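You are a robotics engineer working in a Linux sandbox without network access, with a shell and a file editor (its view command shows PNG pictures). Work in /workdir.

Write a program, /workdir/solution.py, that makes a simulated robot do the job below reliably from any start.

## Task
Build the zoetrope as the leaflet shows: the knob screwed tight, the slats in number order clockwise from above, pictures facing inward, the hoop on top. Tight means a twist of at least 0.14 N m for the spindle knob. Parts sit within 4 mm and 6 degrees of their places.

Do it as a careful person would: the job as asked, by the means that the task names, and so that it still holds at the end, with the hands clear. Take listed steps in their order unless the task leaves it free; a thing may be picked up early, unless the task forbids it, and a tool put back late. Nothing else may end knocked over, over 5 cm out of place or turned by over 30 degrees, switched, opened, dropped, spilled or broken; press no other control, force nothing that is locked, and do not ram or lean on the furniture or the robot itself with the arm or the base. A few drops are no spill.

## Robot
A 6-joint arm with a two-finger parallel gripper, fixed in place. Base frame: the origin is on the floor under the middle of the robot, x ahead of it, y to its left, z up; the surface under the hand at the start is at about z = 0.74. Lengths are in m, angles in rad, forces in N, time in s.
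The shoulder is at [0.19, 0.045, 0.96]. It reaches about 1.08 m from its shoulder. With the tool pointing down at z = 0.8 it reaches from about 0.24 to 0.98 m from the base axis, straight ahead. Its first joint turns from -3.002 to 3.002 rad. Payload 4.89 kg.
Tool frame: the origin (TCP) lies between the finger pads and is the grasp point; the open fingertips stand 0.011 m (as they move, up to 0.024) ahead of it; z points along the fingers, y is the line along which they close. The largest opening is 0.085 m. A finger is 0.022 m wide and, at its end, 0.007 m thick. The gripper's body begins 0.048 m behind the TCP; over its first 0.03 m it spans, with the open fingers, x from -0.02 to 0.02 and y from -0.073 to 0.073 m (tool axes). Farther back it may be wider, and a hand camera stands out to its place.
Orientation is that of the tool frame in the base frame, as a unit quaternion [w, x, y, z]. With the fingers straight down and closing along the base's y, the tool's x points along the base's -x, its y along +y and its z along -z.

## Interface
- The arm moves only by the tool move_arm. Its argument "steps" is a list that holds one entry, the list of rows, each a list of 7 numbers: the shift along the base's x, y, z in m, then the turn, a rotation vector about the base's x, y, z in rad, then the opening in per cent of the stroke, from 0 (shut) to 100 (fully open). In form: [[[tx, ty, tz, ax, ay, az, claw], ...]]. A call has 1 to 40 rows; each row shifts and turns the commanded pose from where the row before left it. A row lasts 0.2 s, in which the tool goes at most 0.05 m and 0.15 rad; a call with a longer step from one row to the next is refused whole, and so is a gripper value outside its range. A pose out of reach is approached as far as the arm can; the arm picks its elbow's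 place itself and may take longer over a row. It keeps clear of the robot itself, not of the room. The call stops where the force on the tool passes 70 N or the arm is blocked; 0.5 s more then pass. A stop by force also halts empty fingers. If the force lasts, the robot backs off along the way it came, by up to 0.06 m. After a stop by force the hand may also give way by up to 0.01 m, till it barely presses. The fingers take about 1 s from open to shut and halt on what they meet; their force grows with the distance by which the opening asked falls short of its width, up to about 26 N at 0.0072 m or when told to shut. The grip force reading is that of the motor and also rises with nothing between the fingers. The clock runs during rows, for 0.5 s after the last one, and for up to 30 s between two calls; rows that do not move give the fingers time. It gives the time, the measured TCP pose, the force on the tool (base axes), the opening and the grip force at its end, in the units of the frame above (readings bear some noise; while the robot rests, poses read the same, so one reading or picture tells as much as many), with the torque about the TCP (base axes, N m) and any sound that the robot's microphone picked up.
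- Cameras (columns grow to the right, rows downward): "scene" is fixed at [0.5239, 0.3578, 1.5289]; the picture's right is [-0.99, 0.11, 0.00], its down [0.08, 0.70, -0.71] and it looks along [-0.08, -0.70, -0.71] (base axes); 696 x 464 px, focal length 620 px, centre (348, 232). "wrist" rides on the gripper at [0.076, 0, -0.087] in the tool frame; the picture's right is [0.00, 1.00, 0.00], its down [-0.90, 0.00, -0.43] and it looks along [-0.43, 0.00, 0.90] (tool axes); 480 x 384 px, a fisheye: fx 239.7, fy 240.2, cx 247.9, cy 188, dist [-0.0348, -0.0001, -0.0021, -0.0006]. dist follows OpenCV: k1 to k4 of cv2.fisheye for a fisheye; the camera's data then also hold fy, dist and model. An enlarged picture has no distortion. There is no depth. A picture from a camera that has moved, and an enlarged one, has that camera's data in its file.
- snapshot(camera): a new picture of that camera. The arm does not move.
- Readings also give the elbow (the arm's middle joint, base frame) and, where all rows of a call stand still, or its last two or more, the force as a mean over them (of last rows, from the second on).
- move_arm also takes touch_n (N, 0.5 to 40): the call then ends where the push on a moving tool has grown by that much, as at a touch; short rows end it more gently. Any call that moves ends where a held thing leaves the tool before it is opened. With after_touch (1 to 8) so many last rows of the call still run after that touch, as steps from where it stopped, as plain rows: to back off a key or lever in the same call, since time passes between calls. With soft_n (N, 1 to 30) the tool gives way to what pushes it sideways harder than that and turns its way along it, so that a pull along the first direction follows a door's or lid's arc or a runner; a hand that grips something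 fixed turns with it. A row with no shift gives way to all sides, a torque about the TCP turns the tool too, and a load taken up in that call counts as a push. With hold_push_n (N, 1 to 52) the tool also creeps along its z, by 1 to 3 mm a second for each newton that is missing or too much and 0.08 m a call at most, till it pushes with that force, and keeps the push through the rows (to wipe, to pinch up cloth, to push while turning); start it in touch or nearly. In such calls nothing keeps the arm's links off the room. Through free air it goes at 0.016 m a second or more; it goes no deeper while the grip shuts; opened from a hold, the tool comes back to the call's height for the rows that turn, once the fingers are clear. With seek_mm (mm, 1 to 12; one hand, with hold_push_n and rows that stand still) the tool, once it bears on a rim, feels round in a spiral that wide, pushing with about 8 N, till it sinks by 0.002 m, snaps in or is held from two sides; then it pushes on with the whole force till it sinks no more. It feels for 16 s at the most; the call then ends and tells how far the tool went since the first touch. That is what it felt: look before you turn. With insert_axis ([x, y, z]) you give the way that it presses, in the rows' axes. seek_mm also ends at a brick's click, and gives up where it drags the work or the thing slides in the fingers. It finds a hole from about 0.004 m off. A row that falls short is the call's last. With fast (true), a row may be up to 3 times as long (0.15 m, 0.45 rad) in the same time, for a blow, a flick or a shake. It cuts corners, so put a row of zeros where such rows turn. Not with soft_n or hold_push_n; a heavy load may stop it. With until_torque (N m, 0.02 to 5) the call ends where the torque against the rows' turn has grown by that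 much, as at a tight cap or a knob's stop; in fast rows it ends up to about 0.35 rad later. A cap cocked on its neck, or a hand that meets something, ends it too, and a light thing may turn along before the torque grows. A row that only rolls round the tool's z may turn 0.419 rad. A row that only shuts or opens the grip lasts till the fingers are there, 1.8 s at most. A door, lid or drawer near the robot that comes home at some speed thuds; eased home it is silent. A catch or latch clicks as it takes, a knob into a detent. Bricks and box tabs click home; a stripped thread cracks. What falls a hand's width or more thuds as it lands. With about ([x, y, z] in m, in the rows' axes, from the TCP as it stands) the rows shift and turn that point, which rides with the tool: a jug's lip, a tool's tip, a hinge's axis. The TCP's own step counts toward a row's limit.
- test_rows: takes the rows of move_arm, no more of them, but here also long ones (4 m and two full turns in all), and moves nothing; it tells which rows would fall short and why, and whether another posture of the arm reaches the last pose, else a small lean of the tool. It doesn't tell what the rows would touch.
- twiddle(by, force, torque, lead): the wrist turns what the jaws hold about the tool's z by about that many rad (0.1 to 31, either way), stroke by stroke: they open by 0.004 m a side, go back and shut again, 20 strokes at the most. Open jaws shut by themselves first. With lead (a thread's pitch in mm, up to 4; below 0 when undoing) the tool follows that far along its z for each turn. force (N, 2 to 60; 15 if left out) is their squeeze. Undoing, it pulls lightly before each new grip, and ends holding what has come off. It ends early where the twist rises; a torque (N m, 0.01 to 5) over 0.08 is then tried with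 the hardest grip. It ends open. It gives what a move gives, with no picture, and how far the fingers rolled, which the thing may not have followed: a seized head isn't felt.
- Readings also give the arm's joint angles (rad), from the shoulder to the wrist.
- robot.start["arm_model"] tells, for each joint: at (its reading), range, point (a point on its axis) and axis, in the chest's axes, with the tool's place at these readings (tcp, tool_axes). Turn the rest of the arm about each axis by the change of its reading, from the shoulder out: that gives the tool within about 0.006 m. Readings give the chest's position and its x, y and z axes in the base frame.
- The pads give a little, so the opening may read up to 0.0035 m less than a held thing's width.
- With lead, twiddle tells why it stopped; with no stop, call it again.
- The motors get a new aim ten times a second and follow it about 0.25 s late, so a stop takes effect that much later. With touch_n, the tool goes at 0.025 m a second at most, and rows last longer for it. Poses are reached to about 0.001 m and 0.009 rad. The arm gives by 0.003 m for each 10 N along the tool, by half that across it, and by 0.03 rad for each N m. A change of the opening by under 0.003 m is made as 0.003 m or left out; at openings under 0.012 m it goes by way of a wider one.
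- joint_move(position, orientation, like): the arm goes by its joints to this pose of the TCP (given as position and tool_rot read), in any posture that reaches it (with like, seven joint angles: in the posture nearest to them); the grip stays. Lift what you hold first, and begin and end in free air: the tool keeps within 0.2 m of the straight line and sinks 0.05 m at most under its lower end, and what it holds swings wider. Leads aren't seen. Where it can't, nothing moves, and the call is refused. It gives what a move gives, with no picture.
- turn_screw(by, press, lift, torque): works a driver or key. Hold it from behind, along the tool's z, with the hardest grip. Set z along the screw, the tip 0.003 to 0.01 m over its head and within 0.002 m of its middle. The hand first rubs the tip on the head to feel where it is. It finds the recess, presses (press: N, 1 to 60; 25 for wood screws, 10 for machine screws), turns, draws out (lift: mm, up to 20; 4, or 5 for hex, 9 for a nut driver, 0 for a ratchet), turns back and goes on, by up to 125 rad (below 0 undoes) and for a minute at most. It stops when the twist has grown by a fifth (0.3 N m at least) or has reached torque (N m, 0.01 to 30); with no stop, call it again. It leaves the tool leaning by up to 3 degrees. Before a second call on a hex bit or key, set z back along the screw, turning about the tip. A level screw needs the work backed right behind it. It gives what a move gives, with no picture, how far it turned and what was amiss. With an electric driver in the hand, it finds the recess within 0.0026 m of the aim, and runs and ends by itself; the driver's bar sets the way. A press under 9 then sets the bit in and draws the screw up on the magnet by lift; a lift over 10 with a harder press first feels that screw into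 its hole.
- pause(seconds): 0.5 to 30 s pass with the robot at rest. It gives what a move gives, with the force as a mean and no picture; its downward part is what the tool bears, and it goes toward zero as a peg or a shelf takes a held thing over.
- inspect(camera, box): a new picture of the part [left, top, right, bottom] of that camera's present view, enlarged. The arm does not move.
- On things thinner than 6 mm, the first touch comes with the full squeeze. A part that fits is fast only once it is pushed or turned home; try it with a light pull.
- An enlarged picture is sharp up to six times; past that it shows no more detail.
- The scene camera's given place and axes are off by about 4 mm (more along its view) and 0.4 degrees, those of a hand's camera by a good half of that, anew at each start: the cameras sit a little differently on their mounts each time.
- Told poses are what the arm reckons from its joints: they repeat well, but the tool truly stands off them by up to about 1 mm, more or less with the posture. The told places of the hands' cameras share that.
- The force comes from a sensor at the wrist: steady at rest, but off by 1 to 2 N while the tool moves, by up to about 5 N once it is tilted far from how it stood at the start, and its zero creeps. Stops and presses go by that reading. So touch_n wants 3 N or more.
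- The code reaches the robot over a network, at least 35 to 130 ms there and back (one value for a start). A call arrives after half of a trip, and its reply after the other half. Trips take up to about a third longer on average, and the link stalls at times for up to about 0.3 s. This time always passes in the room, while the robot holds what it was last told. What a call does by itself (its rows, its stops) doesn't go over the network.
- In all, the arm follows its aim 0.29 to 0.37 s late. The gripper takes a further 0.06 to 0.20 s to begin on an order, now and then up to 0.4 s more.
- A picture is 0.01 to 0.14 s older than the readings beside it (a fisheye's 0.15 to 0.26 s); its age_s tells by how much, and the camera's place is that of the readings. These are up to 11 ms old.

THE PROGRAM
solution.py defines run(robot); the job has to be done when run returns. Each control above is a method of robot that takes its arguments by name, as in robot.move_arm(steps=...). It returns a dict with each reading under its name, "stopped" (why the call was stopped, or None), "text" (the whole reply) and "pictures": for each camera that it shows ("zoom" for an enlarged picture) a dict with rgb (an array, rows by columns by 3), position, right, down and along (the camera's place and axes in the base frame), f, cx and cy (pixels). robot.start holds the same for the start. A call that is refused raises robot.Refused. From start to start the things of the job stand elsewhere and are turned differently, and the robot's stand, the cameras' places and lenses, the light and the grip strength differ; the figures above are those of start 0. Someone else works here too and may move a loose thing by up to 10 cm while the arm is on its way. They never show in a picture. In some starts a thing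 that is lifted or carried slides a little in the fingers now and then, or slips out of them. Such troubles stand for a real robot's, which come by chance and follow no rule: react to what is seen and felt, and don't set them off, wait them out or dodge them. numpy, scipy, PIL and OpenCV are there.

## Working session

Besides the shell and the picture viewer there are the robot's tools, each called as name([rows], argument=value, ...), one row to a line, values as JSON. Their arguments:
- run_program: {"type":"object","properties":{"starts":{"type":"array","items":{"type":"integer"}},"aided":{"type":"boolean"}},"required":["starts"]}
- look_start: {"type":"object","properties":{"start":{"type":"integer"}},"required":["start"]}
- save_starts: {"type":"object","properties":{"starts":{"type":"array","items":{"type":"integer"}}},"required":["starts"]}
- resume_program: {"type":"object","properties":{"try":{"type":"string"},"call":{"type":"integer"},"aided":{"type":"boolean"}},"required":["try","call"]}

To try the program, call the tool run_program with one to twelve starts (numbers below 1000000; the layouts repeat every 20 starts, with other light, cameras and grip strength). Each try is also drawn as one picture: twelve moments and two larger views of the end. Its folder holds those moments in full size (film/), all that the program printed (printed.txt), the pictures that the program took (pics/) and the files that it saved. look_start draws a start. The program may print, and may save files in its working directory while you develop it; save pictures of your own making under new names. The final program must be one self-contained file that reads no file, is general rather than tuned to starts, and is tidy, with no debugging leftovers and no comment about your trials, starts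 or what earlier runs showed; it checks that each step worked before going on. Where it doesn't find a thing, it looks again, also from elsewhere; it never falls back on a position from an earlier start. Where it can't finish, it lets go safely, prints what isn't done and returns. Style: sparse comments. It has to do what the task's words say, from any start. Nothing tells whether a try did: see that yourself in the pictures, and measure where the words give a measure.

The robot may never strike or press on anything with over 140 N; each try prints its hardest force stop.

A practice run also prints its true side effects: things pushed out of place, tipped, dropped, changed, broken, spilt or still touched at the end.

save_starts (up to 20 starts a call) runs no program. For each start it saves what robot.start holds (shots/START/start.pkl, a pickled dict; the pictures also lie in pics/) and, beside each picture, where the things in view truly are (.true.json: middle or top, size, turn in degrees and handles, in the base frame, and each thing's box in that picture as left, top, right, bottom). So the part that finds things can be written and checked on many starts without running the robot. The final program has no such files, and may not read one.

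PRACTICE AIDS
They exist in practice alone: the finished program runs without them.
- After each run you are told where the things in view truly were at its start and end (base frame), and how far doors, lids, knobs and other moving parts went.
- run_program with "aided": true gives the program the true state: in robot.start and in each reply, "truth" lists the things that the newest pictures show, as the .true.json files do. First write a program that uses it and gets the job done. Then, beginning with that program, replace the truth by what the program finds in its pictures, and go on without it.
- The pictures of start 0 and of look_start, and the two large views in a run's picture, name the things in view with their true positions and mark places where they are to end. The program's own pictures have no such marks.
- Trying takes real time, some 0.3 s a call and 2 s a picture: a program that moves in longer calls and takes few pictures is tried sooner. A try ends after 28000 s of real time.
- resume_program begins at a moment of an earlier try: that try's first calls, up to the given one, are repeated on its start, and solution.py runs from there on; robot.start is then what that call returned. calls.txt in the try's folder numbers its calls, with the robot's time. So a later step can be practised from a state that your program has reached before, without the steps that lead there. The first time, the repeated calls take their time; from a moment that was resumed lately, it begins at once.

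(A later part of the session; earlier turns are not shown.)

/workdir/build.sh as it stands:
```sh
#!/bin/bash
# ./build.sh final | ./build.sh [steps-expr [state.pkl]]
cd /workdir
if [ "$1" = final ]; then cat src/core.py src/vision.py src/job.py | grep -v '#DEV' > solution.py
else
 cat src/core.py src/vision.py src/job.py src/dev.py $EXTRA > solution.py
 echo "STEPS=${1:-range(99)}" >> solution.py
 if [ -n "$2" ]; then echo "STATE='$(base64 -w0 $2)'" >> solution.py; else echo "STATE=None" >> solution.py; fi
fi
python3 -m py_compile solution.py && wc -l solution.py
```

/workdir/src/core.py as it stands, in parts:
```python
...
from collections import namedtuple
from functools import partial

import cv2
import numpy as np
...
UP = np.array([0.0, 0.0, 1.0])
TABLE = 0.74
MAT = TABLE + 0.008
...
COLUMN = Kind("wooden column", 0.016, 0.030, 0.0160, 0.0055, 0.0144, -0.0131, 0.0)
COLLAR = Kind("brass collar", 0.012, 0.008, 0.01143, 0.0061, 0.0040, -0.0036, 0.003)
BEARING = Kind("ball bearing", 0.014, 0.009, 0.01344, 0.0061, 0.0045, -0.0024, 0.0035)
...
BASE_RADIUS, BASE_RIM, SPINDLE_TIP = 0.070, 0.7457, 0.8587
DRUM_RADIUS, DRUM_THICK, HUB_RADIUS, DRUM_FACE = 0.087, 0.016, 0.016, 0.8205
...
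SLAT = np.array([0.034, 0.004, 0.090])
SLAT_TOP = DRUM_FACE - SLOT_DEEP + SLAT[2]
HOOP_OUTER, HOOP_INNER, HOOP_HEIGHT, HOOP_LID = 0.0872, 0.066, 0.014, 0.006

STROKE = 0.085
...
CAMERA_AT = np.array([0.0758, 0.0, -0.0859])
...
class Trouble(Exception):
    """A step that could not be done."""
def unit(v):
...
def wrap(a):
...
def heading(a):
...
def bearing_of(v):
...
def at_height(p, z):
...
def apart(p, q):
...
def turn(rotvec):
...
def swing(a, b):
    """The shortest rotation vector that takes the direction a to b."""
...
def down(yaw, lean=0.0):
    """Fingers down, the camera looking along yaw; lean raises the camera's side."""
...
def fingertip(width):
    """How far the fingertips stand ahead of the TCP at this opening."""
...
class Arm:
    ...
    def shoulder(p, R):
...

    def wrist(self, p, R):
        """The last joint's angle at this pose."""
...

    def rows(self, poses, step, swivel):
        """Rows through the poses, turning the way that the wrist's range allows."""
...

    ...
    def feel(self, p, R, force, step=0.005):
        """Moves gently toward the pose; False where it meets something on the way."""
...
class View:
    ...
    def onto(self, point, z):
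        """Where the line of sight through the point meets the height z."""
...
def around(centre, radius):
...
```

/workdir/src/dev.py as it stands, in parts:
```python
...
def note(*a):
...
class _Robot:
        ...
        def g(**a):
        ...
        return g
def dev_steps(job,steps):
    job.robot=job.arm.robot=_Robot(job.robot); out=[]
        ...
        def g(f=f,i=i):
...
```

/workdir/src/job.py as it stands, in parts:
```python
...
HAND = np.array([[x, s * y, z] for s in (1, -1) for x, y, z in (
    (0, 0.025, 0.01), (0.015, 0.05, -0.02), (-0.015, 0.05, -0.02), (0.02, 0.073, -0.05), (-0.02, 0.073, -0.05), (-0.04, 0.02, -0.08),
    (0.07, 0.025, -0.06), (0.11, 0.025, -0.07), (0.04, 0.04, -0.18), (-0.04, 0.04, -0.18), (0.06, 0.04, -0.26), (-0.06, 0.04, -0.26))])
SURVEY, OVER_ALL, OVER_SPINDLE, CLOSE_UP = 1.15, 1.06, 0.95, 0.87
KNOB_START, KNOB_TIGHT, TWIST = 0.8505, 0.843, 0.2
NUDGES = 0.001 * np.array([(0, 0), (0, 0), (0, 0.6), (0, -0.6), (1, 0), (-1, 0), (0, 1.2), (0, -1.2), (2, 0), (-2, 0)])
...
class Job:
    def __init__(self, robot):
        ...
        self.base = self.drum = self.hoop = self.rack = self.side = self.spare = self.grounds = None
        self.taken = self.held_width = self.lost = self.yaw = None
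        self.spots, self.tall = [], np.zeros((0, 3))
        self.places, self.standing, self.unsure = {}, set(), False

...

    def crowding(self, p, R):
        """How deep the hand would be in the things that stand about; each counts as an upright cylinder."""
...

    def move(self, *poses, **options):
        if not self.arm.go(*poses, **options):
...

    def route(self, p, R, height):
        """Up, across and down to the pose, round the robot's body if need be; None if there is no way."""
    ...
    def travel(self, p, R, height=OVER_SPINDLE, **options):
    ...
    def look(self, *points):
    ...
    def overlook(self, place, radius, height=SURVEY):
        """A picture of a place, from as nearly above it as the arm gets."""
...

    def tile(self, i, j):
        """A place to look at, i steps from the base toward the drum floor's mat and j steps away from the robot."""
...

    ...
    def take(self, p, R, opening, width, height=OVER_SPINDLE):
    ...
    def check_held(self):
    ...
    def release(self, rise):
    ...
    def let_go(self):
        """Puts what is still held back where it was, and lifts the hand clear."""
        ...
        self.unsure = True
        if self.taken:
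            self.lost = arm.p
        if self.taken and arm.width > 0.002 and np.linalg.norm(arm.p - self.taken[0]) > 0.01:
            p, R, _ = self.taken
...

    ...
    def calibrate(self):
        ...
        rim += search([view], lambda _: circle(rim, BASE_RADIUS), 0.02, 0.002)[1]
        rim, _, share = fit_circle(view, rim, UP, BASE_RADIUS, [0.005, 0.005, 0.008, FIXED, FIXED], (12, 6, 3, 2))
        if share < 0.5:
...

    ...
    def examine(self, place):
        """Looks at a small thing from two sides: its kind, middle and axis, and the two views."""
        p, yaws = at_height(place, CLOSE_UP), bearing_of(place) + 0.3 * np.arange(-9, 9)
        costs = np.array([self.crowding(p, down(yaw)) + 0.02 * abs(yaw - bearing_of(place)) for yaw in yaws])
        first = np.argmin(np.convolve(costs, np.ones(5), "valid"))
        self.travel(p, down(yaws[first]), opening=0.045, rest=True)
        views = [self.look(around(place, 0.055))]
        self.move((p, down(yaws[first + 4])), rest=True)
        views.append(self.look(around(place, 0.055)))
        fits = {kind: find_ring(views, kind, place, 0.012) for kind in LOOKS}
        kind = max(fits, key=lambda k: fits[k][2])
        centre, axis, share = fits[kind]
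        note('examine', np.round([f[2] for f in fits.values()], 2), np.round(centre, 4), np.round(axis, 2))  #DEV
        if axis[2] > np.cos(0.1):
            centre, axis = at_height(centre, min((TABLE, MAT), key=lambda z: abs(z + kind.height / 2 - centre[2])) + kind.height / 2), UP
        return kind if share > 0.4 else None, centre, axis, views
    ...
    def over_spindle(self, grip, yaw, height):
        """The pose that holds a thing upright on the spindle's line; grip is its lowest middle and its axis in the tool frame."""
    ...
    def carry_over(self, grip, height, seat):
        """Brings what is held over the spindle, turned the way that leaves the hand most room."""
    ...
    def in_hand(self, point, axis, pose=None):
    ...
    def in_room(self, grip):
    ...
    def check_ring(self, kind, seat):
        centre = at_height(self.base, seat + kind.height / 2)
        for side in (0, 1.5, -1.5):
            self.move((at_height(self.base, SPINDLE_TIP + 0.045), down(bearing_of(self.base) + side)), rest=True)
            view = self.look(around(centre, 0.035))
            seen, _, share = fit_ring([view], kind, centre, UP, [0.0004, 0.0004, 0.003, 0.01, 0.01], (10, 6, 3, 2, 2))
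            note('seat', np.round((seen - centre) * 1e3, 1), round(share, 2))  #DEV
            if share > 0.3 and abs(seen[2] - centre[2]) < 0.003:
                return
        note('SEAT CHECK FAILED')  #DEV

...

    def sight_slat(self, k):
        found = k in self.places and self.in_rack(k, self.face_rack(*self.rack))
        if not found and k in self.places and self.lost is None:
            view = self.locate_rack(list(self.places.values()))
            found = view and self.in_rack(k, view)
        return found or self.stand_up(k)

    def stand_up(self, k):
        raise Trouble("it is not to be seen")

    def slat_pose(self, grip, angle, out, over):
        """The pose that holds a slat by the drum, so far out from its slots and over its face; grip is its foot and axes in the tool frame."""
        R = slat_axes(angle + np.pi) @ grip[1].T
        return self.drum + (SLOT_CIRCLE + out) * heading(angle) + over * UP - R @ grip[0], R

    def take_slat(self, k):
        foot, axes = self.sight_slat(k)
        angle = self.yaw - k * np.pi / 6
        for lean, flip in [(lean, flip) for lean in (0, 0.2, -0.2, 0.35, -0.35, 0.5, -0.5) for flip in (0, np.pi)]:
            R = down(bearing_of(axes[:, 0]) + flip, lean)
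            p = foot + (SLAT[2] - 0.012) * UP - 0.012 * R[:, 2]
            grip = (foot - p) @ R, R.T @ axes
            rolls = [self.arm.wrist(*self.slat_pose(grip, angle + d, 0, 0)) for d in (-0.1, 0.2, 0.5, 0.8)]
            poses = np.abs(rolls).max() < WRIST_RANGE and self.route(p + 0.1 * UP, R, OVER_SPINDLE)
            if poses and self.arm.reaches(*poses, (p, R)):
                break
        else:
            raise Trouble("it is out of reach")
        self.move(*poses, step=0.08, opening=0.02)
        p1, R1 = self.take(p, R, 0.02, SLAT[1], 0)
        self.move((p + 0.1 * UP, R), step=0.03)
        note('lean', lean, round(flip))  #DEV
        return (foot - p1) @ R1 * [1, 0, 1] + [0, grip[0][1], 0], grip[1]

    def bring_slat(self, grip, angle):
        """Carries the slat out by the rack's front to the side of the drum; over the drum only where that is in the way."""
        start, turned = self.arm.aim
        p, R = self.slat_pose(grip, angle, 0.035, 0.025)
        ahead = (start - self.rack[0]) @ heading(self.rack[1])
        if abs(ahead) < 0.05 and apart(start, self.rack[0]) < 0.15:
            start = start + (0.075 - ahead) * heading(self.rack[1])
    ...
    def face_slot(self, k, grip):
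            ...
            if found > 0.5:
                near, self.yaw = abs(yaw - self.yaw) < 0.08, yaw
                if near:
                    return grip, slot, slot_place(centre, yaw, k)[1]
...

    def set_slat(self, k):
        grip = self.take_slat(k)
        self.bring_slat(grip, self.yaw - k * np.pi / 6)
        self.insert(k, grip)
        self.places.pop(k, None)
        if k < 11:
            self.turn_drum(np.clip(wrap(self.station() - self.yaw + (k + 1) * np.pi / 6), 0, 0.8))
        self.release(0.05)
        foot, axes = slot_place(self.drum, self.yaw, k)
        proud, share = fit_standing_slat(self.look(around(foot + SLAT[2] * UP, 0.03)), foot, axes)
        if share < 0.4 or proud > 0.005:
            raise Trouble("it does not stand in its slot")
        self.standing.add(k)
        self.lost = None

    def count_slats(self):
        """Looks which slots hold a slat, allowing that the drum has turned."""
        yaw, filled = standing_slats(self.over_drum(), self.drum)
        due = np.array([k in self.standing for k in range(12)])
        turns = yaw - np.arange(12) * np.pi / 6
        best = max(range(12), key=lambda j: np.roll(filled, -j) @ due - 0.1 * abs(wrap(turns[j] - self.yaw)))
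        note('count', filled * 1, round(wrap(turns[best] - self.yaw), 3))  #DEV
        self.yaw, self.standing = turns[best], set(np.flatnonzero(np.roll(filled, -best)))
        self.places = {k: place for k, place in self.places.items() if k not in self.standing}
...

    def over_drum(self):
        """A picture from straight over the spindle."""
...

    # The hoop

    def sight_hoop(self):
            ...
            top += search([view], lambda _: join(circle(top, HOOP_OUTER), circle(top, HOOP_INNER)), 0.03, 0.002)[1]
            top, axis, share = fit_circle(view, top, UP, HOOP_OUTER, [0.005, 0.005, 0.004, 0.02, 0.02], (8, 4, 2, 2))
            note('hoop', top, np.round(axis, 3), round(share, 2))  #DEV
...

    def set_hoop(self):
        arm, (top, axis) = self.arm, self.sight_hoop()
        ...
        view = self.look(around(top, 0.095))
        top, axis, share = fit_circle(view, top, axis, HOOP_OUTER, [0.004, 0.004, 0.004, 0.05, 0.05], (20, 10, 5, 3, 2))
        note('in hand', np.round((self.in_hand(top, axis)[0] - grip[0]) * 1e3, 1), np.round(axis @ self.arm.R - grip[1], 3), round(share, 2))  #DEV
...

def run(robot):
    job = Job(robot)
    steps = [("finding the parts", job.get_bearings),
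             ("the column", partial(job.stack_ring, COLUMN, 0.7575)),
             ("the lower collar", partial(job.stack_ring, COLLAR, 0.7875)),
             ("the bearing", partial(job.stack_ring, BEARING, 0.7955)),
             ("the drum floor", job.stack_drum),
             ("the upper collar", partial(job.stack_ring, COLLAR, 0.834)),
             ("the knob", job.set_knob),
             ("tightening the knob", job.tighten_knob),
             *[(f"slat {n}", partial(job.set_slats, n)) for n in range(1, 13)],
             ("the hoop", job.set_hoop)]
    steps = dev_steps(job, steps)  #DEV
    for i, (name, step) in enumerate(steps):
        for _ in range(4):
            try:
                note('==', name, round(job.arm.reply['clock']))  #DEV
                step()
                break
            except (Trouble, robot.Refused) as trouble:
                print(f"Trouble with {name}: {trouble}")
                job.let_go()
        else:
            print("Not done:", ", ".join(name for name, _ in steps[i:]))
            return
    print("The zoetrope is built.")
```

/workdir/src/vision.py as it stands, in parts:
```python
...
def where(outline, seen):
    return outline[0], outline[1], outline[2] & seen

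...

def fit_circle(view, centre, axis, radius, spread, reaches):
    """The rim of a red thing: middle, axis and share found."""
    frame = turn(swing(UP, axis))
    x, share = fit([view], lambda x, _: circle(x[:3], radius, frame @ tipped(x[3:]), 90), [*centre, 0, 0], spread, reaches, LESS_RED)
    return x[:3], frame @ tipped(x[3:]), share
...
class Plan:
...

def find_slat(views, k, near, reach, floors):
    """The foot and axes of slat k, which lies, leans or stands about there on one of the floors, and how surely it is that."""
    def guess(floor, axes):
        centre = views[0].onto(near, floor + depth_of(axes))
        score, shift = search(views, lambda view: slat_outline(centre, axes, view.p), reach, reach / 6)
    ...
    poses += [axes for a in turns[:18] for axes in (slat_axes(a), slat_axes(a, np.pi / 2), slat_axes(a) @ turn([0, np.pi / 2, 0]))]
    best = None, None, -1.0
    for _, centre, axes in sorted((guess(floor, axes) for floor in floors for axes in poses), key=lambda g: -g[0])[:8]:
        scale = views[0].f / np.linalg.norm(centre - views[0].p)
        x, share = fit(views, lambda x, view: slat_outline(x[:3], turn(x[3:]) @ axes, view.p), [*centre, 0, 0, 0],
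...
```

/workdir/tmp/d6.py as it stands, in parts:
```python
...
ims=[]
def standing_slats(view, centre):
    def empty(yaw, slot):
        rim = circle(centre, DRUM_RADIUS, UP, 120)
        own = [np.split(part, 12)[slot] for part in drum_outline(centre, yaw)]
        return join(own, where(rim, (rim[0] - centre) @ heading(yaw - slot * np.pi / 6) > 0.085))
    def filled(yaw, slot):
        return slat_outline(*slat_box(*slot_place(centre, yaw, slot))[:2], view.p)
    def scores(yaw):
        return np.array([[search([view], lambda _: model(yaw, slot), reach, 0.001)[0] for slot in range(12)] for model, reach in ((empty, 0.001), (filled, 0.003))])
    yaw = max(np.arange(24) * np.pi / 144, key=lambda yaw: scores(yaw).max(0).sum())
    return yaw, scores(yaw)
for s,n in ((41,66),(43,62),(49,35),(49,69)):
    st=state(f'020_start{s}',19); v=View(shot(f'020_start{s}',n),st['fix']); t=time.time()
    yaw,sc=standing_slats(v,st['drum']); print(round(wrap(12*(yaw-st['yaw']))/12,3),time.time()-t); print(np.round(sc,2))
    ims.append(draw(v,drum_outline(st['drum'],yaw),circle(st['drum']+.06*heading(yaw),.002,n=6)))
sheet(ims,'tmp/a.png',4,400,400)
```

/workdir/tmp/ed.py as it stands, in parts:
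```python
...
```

View /workdir/tmp/a.png

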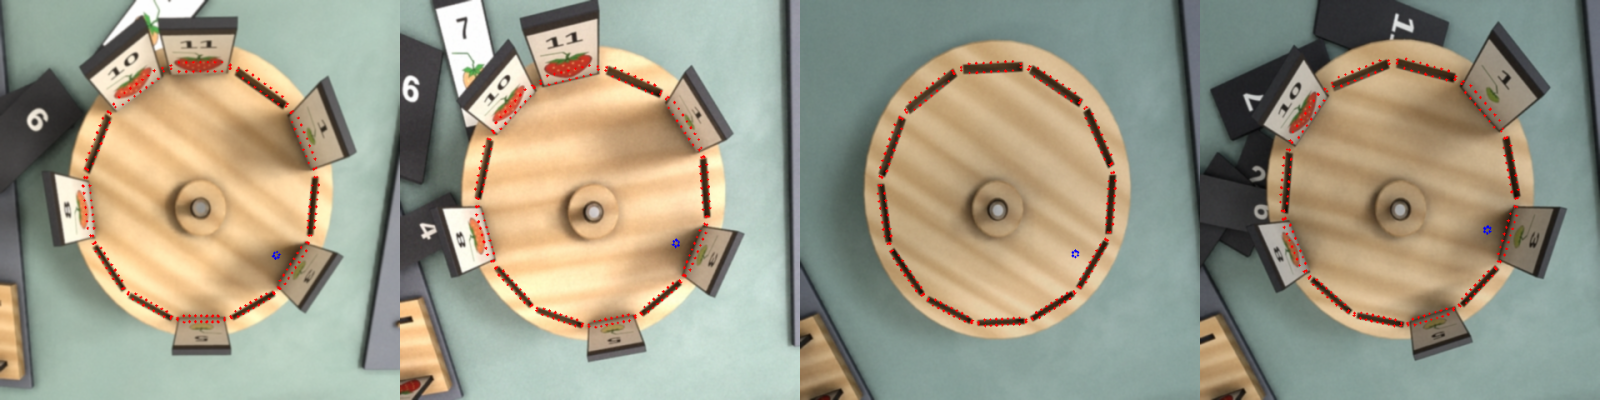

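```bash
cd /workdir && cat > tmp/e21.py <<'E'
from ed import F
with F('core') as f:
    f.sub('from functools import partial\n','from functools import partial\nfrom itertools import product\n')
    f.sub('HOOP_OUTER, HOOP_INNER,','RACK_TOP = 0.76\nHOOP_OUTER, HOOP_INNER,')
    f.rep('    def wrist(self, p, R):','    def rows','''    def link(self, p, R):
        """From the middle of the wrist toward the forearm's end."""
        return unit(np.cross(heading(self.shoulder(p, R) + np.pi / 2), R[:, 2]))

    def wrist(self, p, R):
        """The last joint's angle at this pose."""
        link = self.link(p, R)
        return float(np.arctan2(-link @ R[:, 1], link @ R[:, 0]))

''')
with F('vision') as f:
    f.rep('def standing_slats',None,'''def standing_slats(view, centre):
    """From above the drum: the direction of one slot, and which slots hold a slat, clockwise from it."""
    rim = circle(centre, DRUM_RADIUS, UP, 120)

    def scores(yaw, slot):
        own = [np.split(part, 12)[slot] for part in drum_outline(centre, yaw)]
        empty = join(own, where(rim, (rim[0] - centre) @ heading(yaw - slot * np.pi / 6) > 0.085))
        filled = slat_outline(*slat_box(*slot_place(centre, yaw, slot))[:2], view.p)
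        return [agreement(view, outline, level_grid(reach, 0.001), 0.001).max() for outline, reach in ((empty, 0.001), (filled, 0.003))]

    tried = {yaw: np.array([scores(yaw, slot) for slot in range(12)]) for yaw in np.arange(24) * np.pi / 144}
    yaw = max(tried, key=lambda yaw: tried[yaw].max(1).sum())
    note('slots', np.round(tried[yaw] @ [1, -1], 2))  #DEV
    return yaw, tried[yaw] @ [1, -1] < 0.35
''')
    f.rep('def find_slat(','    def guess','''def find_slat(views, k, near, reach):
    """The foot and axes of slat k, which lies, leans or stands about near(height), and how surely it is that."""
''')
    f.sub('views[0].onto(near, floor + depth_of(axes))','near(floor + depth_of(axes))')
    f.sub('''    best = None, None, -1.0
    for _, centre, axes in sorted((guess(floor, axes) for floor in floors for axes in poses), key=lambda g: -g[0])[:8]:
''','''    guesses = [guess(floor, axes) for floor in (TABLE, MAT, RACK_TOP, DRUM_FACE) for axes in poses]
    best = None, None, -1.0
    for _, centre, axes in sorted(guesses, key=lambda g: -g[0])[:10]:
''')
    f.sub('def fit_circle(view, centre','def fit_circle(views, centre')
    f.sub('x, share = fit([view], lambda x, _: circle(x[:3], radius','x, share = fit(views, lambda x, _: circle(x[:3], radius')
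with F('job') as f:
    f.sub('self.taken = self.held_width = self.lost = self.yaw = None','self.taken = self.held_width = self.yaw = None')
    f.sub('self.places, self.standing, self.unsure = {}, set(), False','self.places, self.strays, self.standing, self.unsure = {}, {}, set(), False')
    f.rep('    def crowding','    def move','''    def things(self):
        """What stands about, as upright cylinders: x, y, radius and top."""
        things = [[*spot.place[:2], 0.02, 0.78] for spot in self.spots] + [[*point[:2], 0.03, 1.02] for point in self.tall]
        things += [[*self.base[:2], 0.025, SPINDLE_TIP + 0.01], [*self.drum[:2], DRUM_RADIUS + 0.012, self.drum[2] + 0.005]]
        things += [[*slot_place(self.drum, self.yaw, k)[0][:2], 0.027, SLAT_TOP + 0.01] for k in self.standing]
        if self.rack:
            things += [[*rack_place(*self.rack, i)[:2], 0.03, RACK_TOP + 0.088 * (i in self.places.values())] for i in range(12)]
            things += [[*point[:2], 0.016, MAT + 0.02] for point in circle(self.hoop, 0.077, n=24)[0]]
        return np.array(things)

    def crowding(self, p, R):
        """How deep the hand and the wrist would be in the things that stand about, or in the table."""
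        things = np.vstack([self.things(), [0, 0, 9, MAT + 0.005]])
        points = np.vstack([p + HAND @ R.T, p - 0.242 * R[:, 2] + 0.1 * self.arm.link(p, R) - 0.07 * UP])[:, None]
        inside = things[:, 2] - np.linalg.norm(points[..., :2] - things[:, :2], axis=-1)
        return np.clip(np.minimum(inside, things[:, 3] - points[..., 2]), 0, 0.03).max(1).sum() / 0.03

''')
    f.sub('''    def tile(self, i, j):''','''    def stereo(self, place, radius, height, yaws, back=0.0):
        """Pictures of a place, looking along the first two of these directions that the arm can take."""
        views = []
        for yaw in yaws:
            poses = self.route(at_height(place - back * heading(yaw), height), down(yaw), height)
            if poses:
                self.move(*poses, step=0.08, rest=True, opening=0.045)
                views.append(self.look(around(place, radius)))
            if len(views) == 2:
                return views
        raise Trouble("the arm cannot look there")

    def tile(self, i, j):''')
    f.sub('''        if self.taken:
            self.lost = arm.p
''','')
    f.sub('fit_circle(view, rim,','fit_circle([view], rim,')
    f.rep('''        p, yaws = at_height(place, CLOSE_UP)''','''        centre, axis, share = fits[kind]''','''        p, yaws = at_height(place, CLOSE_UP), bearing_of(place) + 0.3 * np.arange(-9, 9)
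        costs = np.array([self.crowding(p, down(yaw)) + 0.02 * abs(yaw - bearing_of(place)) for yaw in yaws])
        first = np.argmin(np.convolve(costs, np.ones(5), "valid"))
        self.travel(p, down(yaws[first]), opening=0.045, rest=True)
        views = [self.look(around(place, 0.055))]
        self.move((p, down(yaws[first + 4])), rest=True)
        views.append(self.look(around(place, 0.055)))
        for reach in (0.012, 0.028):
            fits = {kind: find_ring(views, kind, place, reach) for kind in LOOKS}
            kind = max(fits, key=lambda k: fits[k][2])
            if fits[kind][2] > 0.6:
                break
''')
    f.sub('''            if share > 0.3 and abs(seen[2] - centre[2]) < 0.003:
                return
''','''            if share > 0.45 and abs(seen[2] - centre[2]) < 0.003:
                self.base = at_height(seen, BASE_RIM)
                return
''')
    f.sub('''        centre = at_height(self.base, seat + kind.height / 2)
        for side in (0, 1.5, -1.5):''','''        for side in (0, 1.5, -1.5):
            centre = at_height(self.base, seat + kind.height / 2)''')
    f.sub('''            seen, _, share = fit_ring([view], kind, centre, UP, [0.0004, 0.0004, 0.003, 0.01, 0.01], (10, 6, 3, 2, 2))
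''','''            shift = search([view], lambda _: ring_outline(kind, centre, UP, view.p), 0.004, 0.0005)[1]
            seen, _, share = fit_ring([view], kind, centre + shift, UP, [0.001, 0.001, 0.001, 0.01, 0.01])
''')
    f.rep('    def sight_slat','    def slat_pose','''    def sight_slat(self, k):
        found = k in self.places and self.in_rack(k, self.face_rack(*self.rack))
        if not found and k in self.places and k not in self.strays:
            view = self.locate_rack(list(self.places.values()))
            found = view and self.in_rack(k, view)
        return found or self.stand_up(k)

    def examine_slat(self, k, near):
        """Looks at near(height) from two sides; the foot and the axes of slat k if it is there."""
        place = near(0.77)
        yaws = bearing_of(self.drum - place) + np.array([0.8, -0.8, 0, 1.6, -1.6, 3])
        foot, axes, sure = find_slat(self.stereo(place, 0.075, OVER_SPINDLE, yaws, 0.04), k, near, 0.018)
        note('loose', np.round(foot + SLAT[2] / 2 * axes[:, 2], 4), np.round(axes[2], 3), round(sure, 2))  #DEV
        if sure < 0.35:
            return None
        centre = self.strays[k] = foot + SLAT[2] / 2 * axes[:, 2]
        self.places.pop(k, None)
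        i = np.argmax(np.abs(axes[2]))
        if abs(axes[2, i]) > np.cos(0.045):
            axes = turn(swing(axes[:, i] * axes[2, i], UP)) @ axes
        lowest = centre[2] - depth_of(axes)
        lifts = [floor - lowest for floor in FLOORS if abs(floor - lowest) < 0.003]
        return centre + sum(lifts) * UP - SLAT[2] / 2 * axes[:, 2], axes

    def seek_slat(self, k):
        """Looks for a slat where it was last, then round about."""
        last = self.strays.get(k, self.rack[0])
        found = self.examine_slat(k, partial(at_height, last))
        for tile in [last] + sorted([*around(self.drum, 0.2)[::2], self.rack[0], self.hoop], key=lambda p: apart(p, last)):
            if found:
                break
            view = self.overlook(at_height(tile, MAT), 0.22)
            for spot in slat_spots(view, tile, 0.22)[:8]:
                if not found and find_slat([view], k, partial(view.onto, spot), 0.012)[2] > 0.45:
                    found = self.examine_slat(k, partial(view.onto, spot))
        if not found:
            raise Trouble("it is not to be seen")
        return found

    def best_pose(self, options, height):
        """Of (cost, position, axes), the cheapest pose that the arm reaches, room and wrist counted in."""
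        costs = [cost + 3 * self.crowding(p, R) + 0.1 * abs(self.arm.wrist(p, R)) for cost, p, R in options]
        for i in np.argsort(costs)[:40]:
            _, p, R = options[i]
            if self.route(p, R, height):
                note('pose', round(costs[i], 2), 'lean', round(np.arcsin(R[2, 0]), 2), 'crowd', round(self.crowding(p, R), 2), np.round(p, 3))  #DEV
                return p, R
        raise Trouble("the arm finds no pose for it")

    def fallen_grasps(self, foot, axes, i):
        """Poses with room that take a fallen slat along its axis i; cheap ones let the hand stand it up."""
        under = -np.sign(axes[2, 1 - i]) * axes[:, 1 - i]
        for along, y, lean in product(0.015 * np.arange(1, 6), (axes[:, i], -axes[:, i]), np.arange(-11, 12) / 10):
            R = turn(swing(unit(y * [1, 1, 0]), y)) @ down(bearing_of(y) - np.pi / 2, lean)
            corner = fingertip(SLAT[i]) * R[:, 2] + 0.011 * np.sign(under @ R[:, 0]) * R[:, 0]
            p = foot + along * axes[:, 2] + (SLAT[1 - i] / 2 - 0.0005) * under - corner
            left = np.arccos(-R[:, 2] @ axes[:, 2])
            if under @ R[:, 2] > -0.1 and (foot + SLAT[2] / 2 * axes[:, 2] - p) @ R[:, 2] > 0 and self.crowding(p, R) < 0.3:
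                yield 0.3 * abs(lean) + max(0, left - 0.9) + (left > MOST_LEAN) - 5 * along, p, R

    def set_down(self, grip):
        """Sets the held slat down on the drum floor's former place: upright if the hand can lean that far, else flat."""
        options = []
        for facing, lean in product(np.arange(24) * np.pi / 12, (0, np.pi / 2, -np.pi / 2)):
            axes = slat_axes(facing, lean)
            R = axes @ grip[1].T
            if -R[2, 2] > np.cos(MOST_LEAN):
                options.append((abs(lean), self.spare + depth_of(axes) * UP - SLAT[2] / 2 * axes[:, 2] - R @ grip[0], R))
        p, R = self.best_pose(options, OVER_SLATS)
        self.travel(p + 0.012 * UP, R, OVER_SLATS)
        self.check_held()
        self.arm.feel(p - 0.002 * UP, R, 3, 0.002)
        note('set down', np.round((self.arm.p - p) * 1e3, 1), np.round(self.arm.force, 1), self.arm.width)  #DEV
        self.release(0.05)

    def drag_out(self, centre):
        """Draws a slat into the open under the shut fingers; gives about where it then is."""
        arm, offsets = self.arm, centre[:2] - self.things()[:, :2]
        away = unit([*(offsets / np.linalg.norm(offsets, axis=1, keepdims=True) ** 4).sum(0), 0])
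        axes = [down(bearing_of(away) + yaw, lean) for yaw in np.arange(8) * np.pi / 4 for lean in (-0.55, -0.3, 0, 0.3, 0.6)]
        p, R = self.best_pose([(0, centre + 0.01 * away + 0.008 * UP - fingertip(0) * R[:, 2], R) for R in axes], OVER_SPINDLE)
        self.travel(p - 0.05 * R[:, 2], R, opening=0)
        if arm.feel(p, R, 4):
            arm.feel(p - 0.01 * UP, R, 3, 0.002)
        note('drag', np.round((arm.p - p) * 1e3, 1), np.round(arm.force, 1), np.round(away, 2))  #DEV
        arm.feel(arm.aim[0] + 0.05 * away, R, 8)
        note('dragged', np.round((arm.p - p) * 1e3, 1), np.round(arm.force, 1))  #DEV
        self.move((arm.p + 0.03 * UP, R), step=0.01)
        return centre + (arm.p - p) * [1, 1, 0]

    def stand_up(self, k):
        """Finds a slat that is not in the rack and gets it to stand; gives its foot and axes."""
        barred = False
        for _ in range(5):
            foot, axes = self.seek_slat(k)
            if axes[2, 2] > 0.95:
                return foot, axes
            i = int(abs(axes[2, 0]) > 0.7)
            grasps = [] if barred else list(self.fallen_grasps(foot, axes, i))
            if not grasps:
                self.strays[k], barred = self.drag_out(self.strays[k]), False
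                continue
            try:
                p, R = self.take(*self.best_pose(grasps, OVER_SPINDLE), SLAT[i] + 0.012, SLAT[i])
            except Trouble:
                self.let_go()
                barred = True
                continue
            if apart(p, self.drum) < 0.18 and foot[2] < DRUM_FACE - 0.01:
                self.move((p + 0.025 * UP + 0.04 * unit((p - self.drum) * [1, 1, 0]), R), step=0.015)
            self.set_down(((foot - p) @ R * [1, 0, 1], R.T @ axes))
            self.strays[k] = self.spare
        raise Trouble("it cannot be stood up")

''')
    f.sub('''            R = down(bearing_of(axes[:, 0]) + flip, lean)
            p = foot + (SLAT[2] - 0.012) * UP - 0.012 * R[:, 2]
''','''            R = axes @ down(flip, lean)
            p = foot + (SLAT[2] - 0.012) * axes[:, 2] - 0.012 * R[:, 2]
''')
    f.sub('''                near, self.yaw = abs(yaw - self.yaw) < 0.08, yaw
''','''                near, self.yaw, self.drum = abs(yaw - self.yaw) < 0.08, yaw, at_height((self.drum + centre) / 2, DRUM_FACE)
''')
    f.rep('    def set_slat(self','    def count_slats','''    def set_slat(self, k):
        if self.unsure:
            self.count_slats()
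        if k in self.standing:
            return
        try:
            grip = self.take_slat(k)
            self.bring_slat(grip, self.yaw - k * np.pi / 6)
            self.insert(k, grip)
        finally:
            if self.taken:
                self.strays[k] = self.arm.p
        self.places.pop(k, None)
        if (k + 1) % 12 not in self.standing:
            self.turn_drum(np.clip(wrap(self.station() - self.yaw + (k + 1) * np.pi / 6), 0, 0.8))
        self.release(0.05)
        foot, axes = slot_place(self.drum, self.yaw, k)
        proud, share = fit_standing_slat(self.look(around(foot + SLAT[2] * UP, 0.03)), foot, axes)
        if share < 0.4 or proud > 0.005:
            raise Trouble("it is not seen to stand in its slot")
        self.standing.add(k)

''')
    f.rep('''        yaw, filled = standing_slats(self.over_drum()''','''        due = np''','''        way = bearing_of(self.drum)
        self.travel(at_height(self.drum + CAMERA_AT[0] * heading(way), 1.05), down(way), rest=True, opening=STROKE)
        yaw, filled = standing_slats(self.look(around(at_height(self.drum, SLAT_TOP), 0.1)), self.drum)
''')
    f.rep('    def over_drum','    # The hoop','''    def complete_slats(self):
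        """Counts the slats in the drum and sets those that had to be left."""
        self.count_slats()
        for k in range(12):
            self.set_slat(k)

''')
    f.sub('fit_circle(view, top, UP,','fit_circle([view], top, UP,')
    f.sub('fit_circle(view, top, axis,','fit_circle([view], top, axis,')
    f.sub('KNOB_START, KNOB_TIGHT','MOST_LEAN = 1.15\nKNOB_START, KNOB_TIGHT')
    f.sub('SURVEY, OVER_ALL, OVER_SPINDLE, CLOSE_UP = 1.15, 1.06, 0.95, 0.87','SURVEY, OVER_ALL, OVER_SLATS, OVER_SPINDLE, CLOSE_UP = 1.15, 1.06, 1.01, 0.95, 0.87')
    f.rep('    def set_hoop','def run','''    def hoop_on_drum(self):
        """The top and the axis of the hoop if it is on the slats."""
        due = at_height(self.drum, SLAT_TOP + HOOP_LID)
        views = self.stereo(due, 0.11, due[2] + 0.16, bearing_of(due) + np.array([1.3, -1.3, 0]))
        top = due + search(views, lambda _: circle(due, HOOP_OUTER), 0.02, 0.002)[1]
        top, axis, share = fit_circle(views, top, UP, HOOP_OUTER, [0.005, 0.005, 0.005, 0.05, 0.05], (16, 8, 4, 2, 2))
        note('hoop on', np.round((top - due) * 1e3, 1), np.round(axis, 3), round(share, 2))  #DEV
        return (top, axis) if share > 0.5 else None

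    def lay_hoop(self, top, axis):
        arm, wall, seat = self.arm, HOOP_OUTER - HOOP_INNER, SLAT_TOP + HOOP_LID
        self.hoop, frame = top, turn(swing(UP, axis))
        options = []
        for angle, side in product(np.arange(12) * np.pi / 6, (1, -1)):
            p = top + frame @ ((HOOP_OUTER - wall / 2) * heading(angle) + (fingertip(wall) + 0.0015 - HOOP_HEIGHT) * UP)
            options.append((-min(0.15, apart(p, self.rack[0])) * 5 - 5 * p[2], p, frame @ down(angle + side * np.pi / 2)))
        grip = self.in_hand(top, axis, self.take(*self.best_pose(options, OVER_SPINDLE), wall + 0.018, wall))
        self.base = at_height(self.drum, BASE_RIM)
        yaw = self.carry_over(grip, seat + 0.035, seat)
        top, axis = self.in_room(grip)
        view = self.look(around(top, 0.095))
        top, axis, share = fit_circle([view], top, axis, HOOP_OUTER, [0.004, 0.004, 0.004, 0.05, 0.05], (20, 10, 5, 3, 2))
        note('in hand', np.round((self.in_hand(top, axis)[0] - grip[0]) * 1e3, 1), np.round(axis @ self.arm.R - grip[1], 3), round(share, 2))  #DEV
        if share > 0.35:
            grip = self.in_hand(top, axis)
        self.move(self.over_spindle(grip, yaw, seat + 0.016), rest=True)
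        arm.feel(*self.over_spindle(grip, yaw, seat + 0.0005), 4, 0.003)
        note('hoop down', np.round((self.in_room(grip)[0] - at_height(self.base, seat)) * 1e3, 1), np.round(arm.force, 1))  #DEV
        self.release(0.04)

    def set_hoop(self):
        found = self.unsure and self.hoop_on_drum()
        for _ in range(3):
            self.lay_hoop(*(found or self.sight_hoop()))
            found = self.hoop_on_drum()
            if found and apart(found[0], self.drum) < 0.0028 and found[0][2] < SLAT_TOP + HOOP_LID + 0.0025 and found[1][2] > np.cos(0.03):
                return
        raise Trouble("it does not sit on the slats")


''')
    f.rep('def run',None,'''def run(robot):
    job = Job(robot)
    slats = [(f"slat {k + 1}", partial(job.set_slat, k)) for k in range(12)]
    steps = [("finding the parts", job.get_bearings),
             ("the column", partial(job.stack_ring, COLUMN, 0.7575)),
             ("the lower collar", partial(job.stack_ring, COLLAR, 0.7875)),
             ("the bearing", partial(job.stack_ring, BEARING, 0.7955)),
             ("the drum floor", job.stack_drum),
             ("the upper collar", partial(job.stack_ring, COLLAR, 0.834)),
             ("the knob", job.set_knob),
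             ("tightening the knob", job.tighten_knob),
             ("reading the slats' numbers", job.read_rack),
             *slats,
             ("the full round of slats", job.complete_slats),
             ("the hoop", job.set_hoop)]
    steps, slats = dev_steps(job, steps, slats)  #DEV
    for i, (name, step) in enumerate(steps):
        for _ in range(4):
            try:
                note('==', name, round(job.arm.reply['clock']))  #DEV
                step()
                break
            except (Trouble, robot.Refused) as trouble:
                print(f"Trouble with {name}: {trouble}")
                note('TROUBLE', trouble)  #DEV
                job.let_go()
        else:
            if (name, step) not in slats:
                print("Not done:", ", ".join(name for name, _ in steps[i:]))
                return
    print("The zoetrope is built.")
''')
with F('vision') as f:
    f.sub('for floor in (TABLE, MAT, RACK_TOP, DRUM_FACE) for','for floor in FLOORS for')
with F('core') as f:
    f.sub('RACK_TOP = 0.76\n','RACK_TOP = 0.76\nFLOORS = TABLE, MAT, RACK_TOP, DRUM_FACE\n')
with F('dev') as f:
    f.sub('def dev_steps(job,steps):','def dev_steps(job,steps,slats):')
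    f.sub('    return out','    return out,[s for s in out if s[0].startswith("slat ")]')
E
python3 tmp/e21.py && grep -n "hoop\b\|in hand" runs/018_start4[24]/notes.txt | tail -8 | cut -c1-170; grep -h '^\[c4.*hoop\|^\[c[45][0-9][0-9].*\(grip\|in hand\|lower\)' runs/018_start44/notes.txt | tail -6 | cut -c1-150
```

```text
runs/018_start44/notes.txt:51:[c86 p22] in hand [ 0.2  0.2 -0. ] [-0.001 -0.004  0.   ] 0.39
runs/018_start44/notes.txt:62:[c105 p25] in hand [0.3 0.4 0. ] [-0.     0.002 -0.   ] 1.0
runs/018_start44/notes.txt:73:[c125 p29] in hand [-0.4  0.3  0. ] [ 0.001 -0.003  0.   ] 0.9
runs/018_start44/notes.txt:86:[c147 p33] in hand [ 0.2  0.2 -0. ] [0.001 0.006 0.   ] 0.54
runs/018_start44/notes.txt:283:[c582 p73] == the hoop 797
runs/018_start44/notes.txt:285:[c585 p74] hoop [ 0.0923 -0.6501  0.7623] [-0.008 -0.004  1.   ] 1.0
runs/018_start44/notes.txt:288:[c595 p75] in hand [0.3 0.6 1.4] [ 0.016 -0.009  0.   ] 0.71
runs/018_start44/notes.txt:291:[c602 p76] hoop on [0.3 0.5 1.5] [-0.003 -0.003  1.   ] 1.0
[c489 p65] grip 0.0041 [-0.5  0.6  0.1] [ 0.1 -1.   0.4]
[c509 p68] grip 0.0041 [-0.6  0.2  0.9] [ 0.2 -0.3  1.3]
[c555 p71] grip 0.0041 [-0.4 -0.3 -0.4] [-1.3 -0.   1. ]
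[c590 p74] grip 0.0216 [ 0.1  0.  -0. ] [0.3 0.2 0.5]
[c595 p75] in hand [0.3 0.6 1.4] [ 0.016 -0.009  0.   ] 0.71
[c597 p75] lower [0.3 0.2 0.2] [ 0.  -0.1  0.8]
```

```bash
cd /workdir
cat > tmp/st.py <<'E'
from lib import *
for s,L in logs('020'):
    st=state(f'020_start{s}',19); st.pop('lost'); st['strays']={d['k']:d['lost'] for d in L}; st['unsure']=True
    pickle.dump(st,open(f'tmp/s{s}.pkl','wb'))
E
python3 tmp/st.py; ./build.sh '[21,22]' tmp/s43.pkl; tail -2 runs/020_start43/calls.txt
```

```text
1639 solution.py
372 432.1 s move_arm
373 432.1 s inspect
```

resume_program(try="020_start43", call=373, aided=true)

```text
start 43: the program ran to its end; ended at 978 s after 408 calls; force stops 0; side effects: none; picture: runs/021_start43/film.png
truly, at the start (base frame, m): wooden column middle [0.549, -0.418, 0.763], turned -37.0 degrees; brass collar middle [0.678, -0.276, 0.752], turned 135.0 degrees; ball bearing middle [0.695, -0.341, 0.752], turned 174.0 degrees; drum floor middle [0.512, -0.278, 0.762], turned -133.0 degrees; brass collar middle [0.273, -0.45, 0.744], turned -80.0 degrees; picture slat middle [0.25, -0.791, 0.793], turned -135.0 degrees; picture slat middle [0.243, -0.721, 0.793], turned -135.0 degrees; picture slat middle [0.187, -0.855, 0.793], turned -135.0 degrees; picture slat middle [0.116, -0.848, 0.793], turned -135.0 degrees; picture slat middle [0.18, -0.784, 0.793], turned -135.0 degrees; picture slat middle [0.219, -0.823, 0.793], turned -135.0 degrees; picture slat middle [0.275, -0.689, 0.793], turned -135.0 degrees; picture slat middle [0.282, -0.76, 0.793], turned -135.0 degrees; picture slat middle [0.148, -0.816, 0.793], turned -135.0 degrees; picture slat middle [0.155, -0.887, 0.793], turned -135.0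 degrees; picture slat middle [0.212, -0.753, 0.793], turned -135.0 degrees
truly, at the end (base frame, m): brass collar middle [0.678, -0.276, 0.752], turned 135.0 degrees; drum floor middle [0.367, -0.517, 0.819], turned 46.0 degrees; picture slat middle [0.386, -0.445, 0.854], turned -14.0 degrees; picture slat middle [0.512, -0.279, 0.75], turned -150.0 degrees; picture slat middle [0.257, -0.619, 0.749], turned 149.0 degrees; picture slat middle [0.216, -0.542, 0.746], turned -163.0 degrees; picture slat middle [0.243, -0.491, 0.742], turned 46.0 degrees; picture slat middle [0.314, -0.571, 0.854], turned 136.0 degrees; picture slat middle [0.069, -0.739, 0.762], turned -146.0 degrees; picture slat middle [0.297, -0.499, 0.854], turned 76.0 degrees; picture slat middle [0.314, -0.465, 0.854], turned 46.0 degrees; picture slat middle [0.348, -0.446, 0.854], turned 16.0 degrees; top hoop middle [0.023, -0.705, 0.755], turned 97.0 degrees; spindle knob middle [0.748, -0.396, 0.747], turned -130.0 degrees; drum board middle [0.566, -0.287, 0.747], turned -133.0 degrees; zoetrope foot middle [0.368, -0.516, 0.799], turned -135.0 degrees
Trouble with the full round of slats: it cannot be stood up
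Trouble with the full round of slats: it cannot be stood up
Trouble with the full round of slats: it cannot be stood up
Trouble with the full round of slats: it cannot be stood up
Not done: the full round of slats, the hoop
```

```bash
cd /workdir; grep -v '] pic' runs/021_start43/notes.txt | cut -c1-140 | head -40; ls runs/021_start43/pics | head -5
```

```text
[c0 p0] == the full round of slats 432
[c3 p1] slots [-0.26  0.52 -0.25  0.68  0.72 -0.24  0.61  0.1  -0.28 -0.28 -0.24  0.58]
[c3 p1] count [1 0 1 0 0 1 0 1 1 1 1 0] -0.004
[c9 p3] loose [ 0.2567 -0.6169  0.7551] [ 0.029  0.945 -0.327] 0.13
[c18 p6] loose [ 0.168  -0.6463  0.7493] [ 0.02 -1.    0.01] 0.88
[c25 p6] pose 0.21 lean -0.5 crowd 0.01 [ 0.167 -0.645  0.774]
[c29 p6] grip 0.0339 [ 1.3 -0.7  0.6] [ 1.4 -0.5  1.6]
[c31 p6] pose 0.01 lean 1.07 crowd 0.0 [ 0.533 -0.291  0.793]
[c34 p6] set down [ 1.1 -0.9 -0.3] [-1.1  2.3  0. ] 0.0339
[c42 p8] loose [ 0.4884 -0.2598  0.7705] [-0.096  0.661  0.744] 0.16
[c51 p11] loose [ 0.4713 -0.2554  0.7492] [-0.018 -1.    -0.006] 0.77
[c52 p11] pose 1.55 lean 0.0 crowd 0.0 [ 0.494 -0.269  0.772]
[c56 p11] grip 0.0 [-0.1  1.   0.2] [0.7 0.8 1. ]
[c64 p13] loose [ 0.458  -0.2728  0.7898] [-0.271  0.421  0.865] 0.1
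[c73 p16] loose [ 0.4247 -0.2963  0.7498] [-0.012 -1.    -0.012] 0.67
[c74 p16] pose 0.0 lean 0.6 crowd 0.0 [ 0.44  -0.315  0.778]
[c78 p16] drag [ 0.3  0.7 -0.4] [0.6 2.3 0.6] [ 0.63 -0.78  0.  ]
[c79 p16] dragged [ 32.4 -37.9  -0.5] [ 0.2  2.  -0.5]
[c86 p18] loose [ 0.4375 -0.3434  0.7784] [-0.022 -0.434 -0.9  ] 0.07
[c95 p21] loose [ 0.4248 -0.2966  0.7493] [-0.013 -1.    -0.   ] 0.73
[c96 p21] pose 1.56 lean 0.0 crowd 0.0 [ 0.447 -0.31   0.772]
[c100 p21] grip 0.0339 [ 1.3 -0.2 -0.1] [0.8 0.4 1.3]
[c102 p21] pose 1.57 lean -0.01 crowd 0.0 [ 0.531 -0.298  0.771]
[c105 p21] set down [0.7 0.1 0.3] [1.1 0.9 1.6] 0.0339
[c113 p23] loose [ 0.5125 -0.2794  0.7497] [-0.017 -1.     0.014] 0.74
[c114 p23] pose 1.3 lean -0.0 crowd 0.0 [ 0.499 -0.266  0.772]
[c118 p23] grip 0.0339 [ 0.2  0.3 -0.5] [0.9 0.7 0.7]
[c120 p23] pose 1.57 lean -0.0 crowd 0.0 [ 0.499 -0.265  0.771]
[c123 p23] set down [0.5 0.1 0.1] [1.  0.8 1.7] 0.0339
[c125 p23] TROUBLE it cannot be stood up
[c126 p23] == the full round of slats 606
[c129 p24] slots [-0.27  0.4  -0.24  0.59  0.72 -0.27  0.63  0.11 -0.31 -0.29 -0.3   0.49]
[c129 p24] count [1 0 1 0 0 1 0 1 1 1 1 0] 0.0
[c135 p26] loose [ 0.5127 -0.279   0.7498] [-0.016 -1.     0.014] 0.74
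[c136 p26] pose 1.3 lean 0.0 crowd 0.0 [ 0.499 -0.266  0.772]
[c140 p26] grip 0.0339 [ 0.4  0.3 -0.3] [1.  0.8 2. ]
[c142 p26] pose 1.57 lean -0.0 crowd 0.0 [ 0.499 -0.265  0.771]
[c145 p26] set down [0.  0.6 0.4] [1.2 0.6 1.1] 0.0339
[c153 p28] loose [ 0.5124 -0.2786  0.7497] [-0.018 -1.     0.015] 0.74
[c154 p28] pose 1.3 lean 0.0 crowd 0.0 [ 0.499 -0.265  0.772]
414_zoom.json
414_zoom.png
418_zoom.json
418_zoom.png
421_zoom.json
```

```bash
cd /workdir && python3 tmp/sheet.py 4,320,320 $(ls runs/021_start43/pics/*.png | grep -v /000 | head -12)
```

```text
(no output)
```

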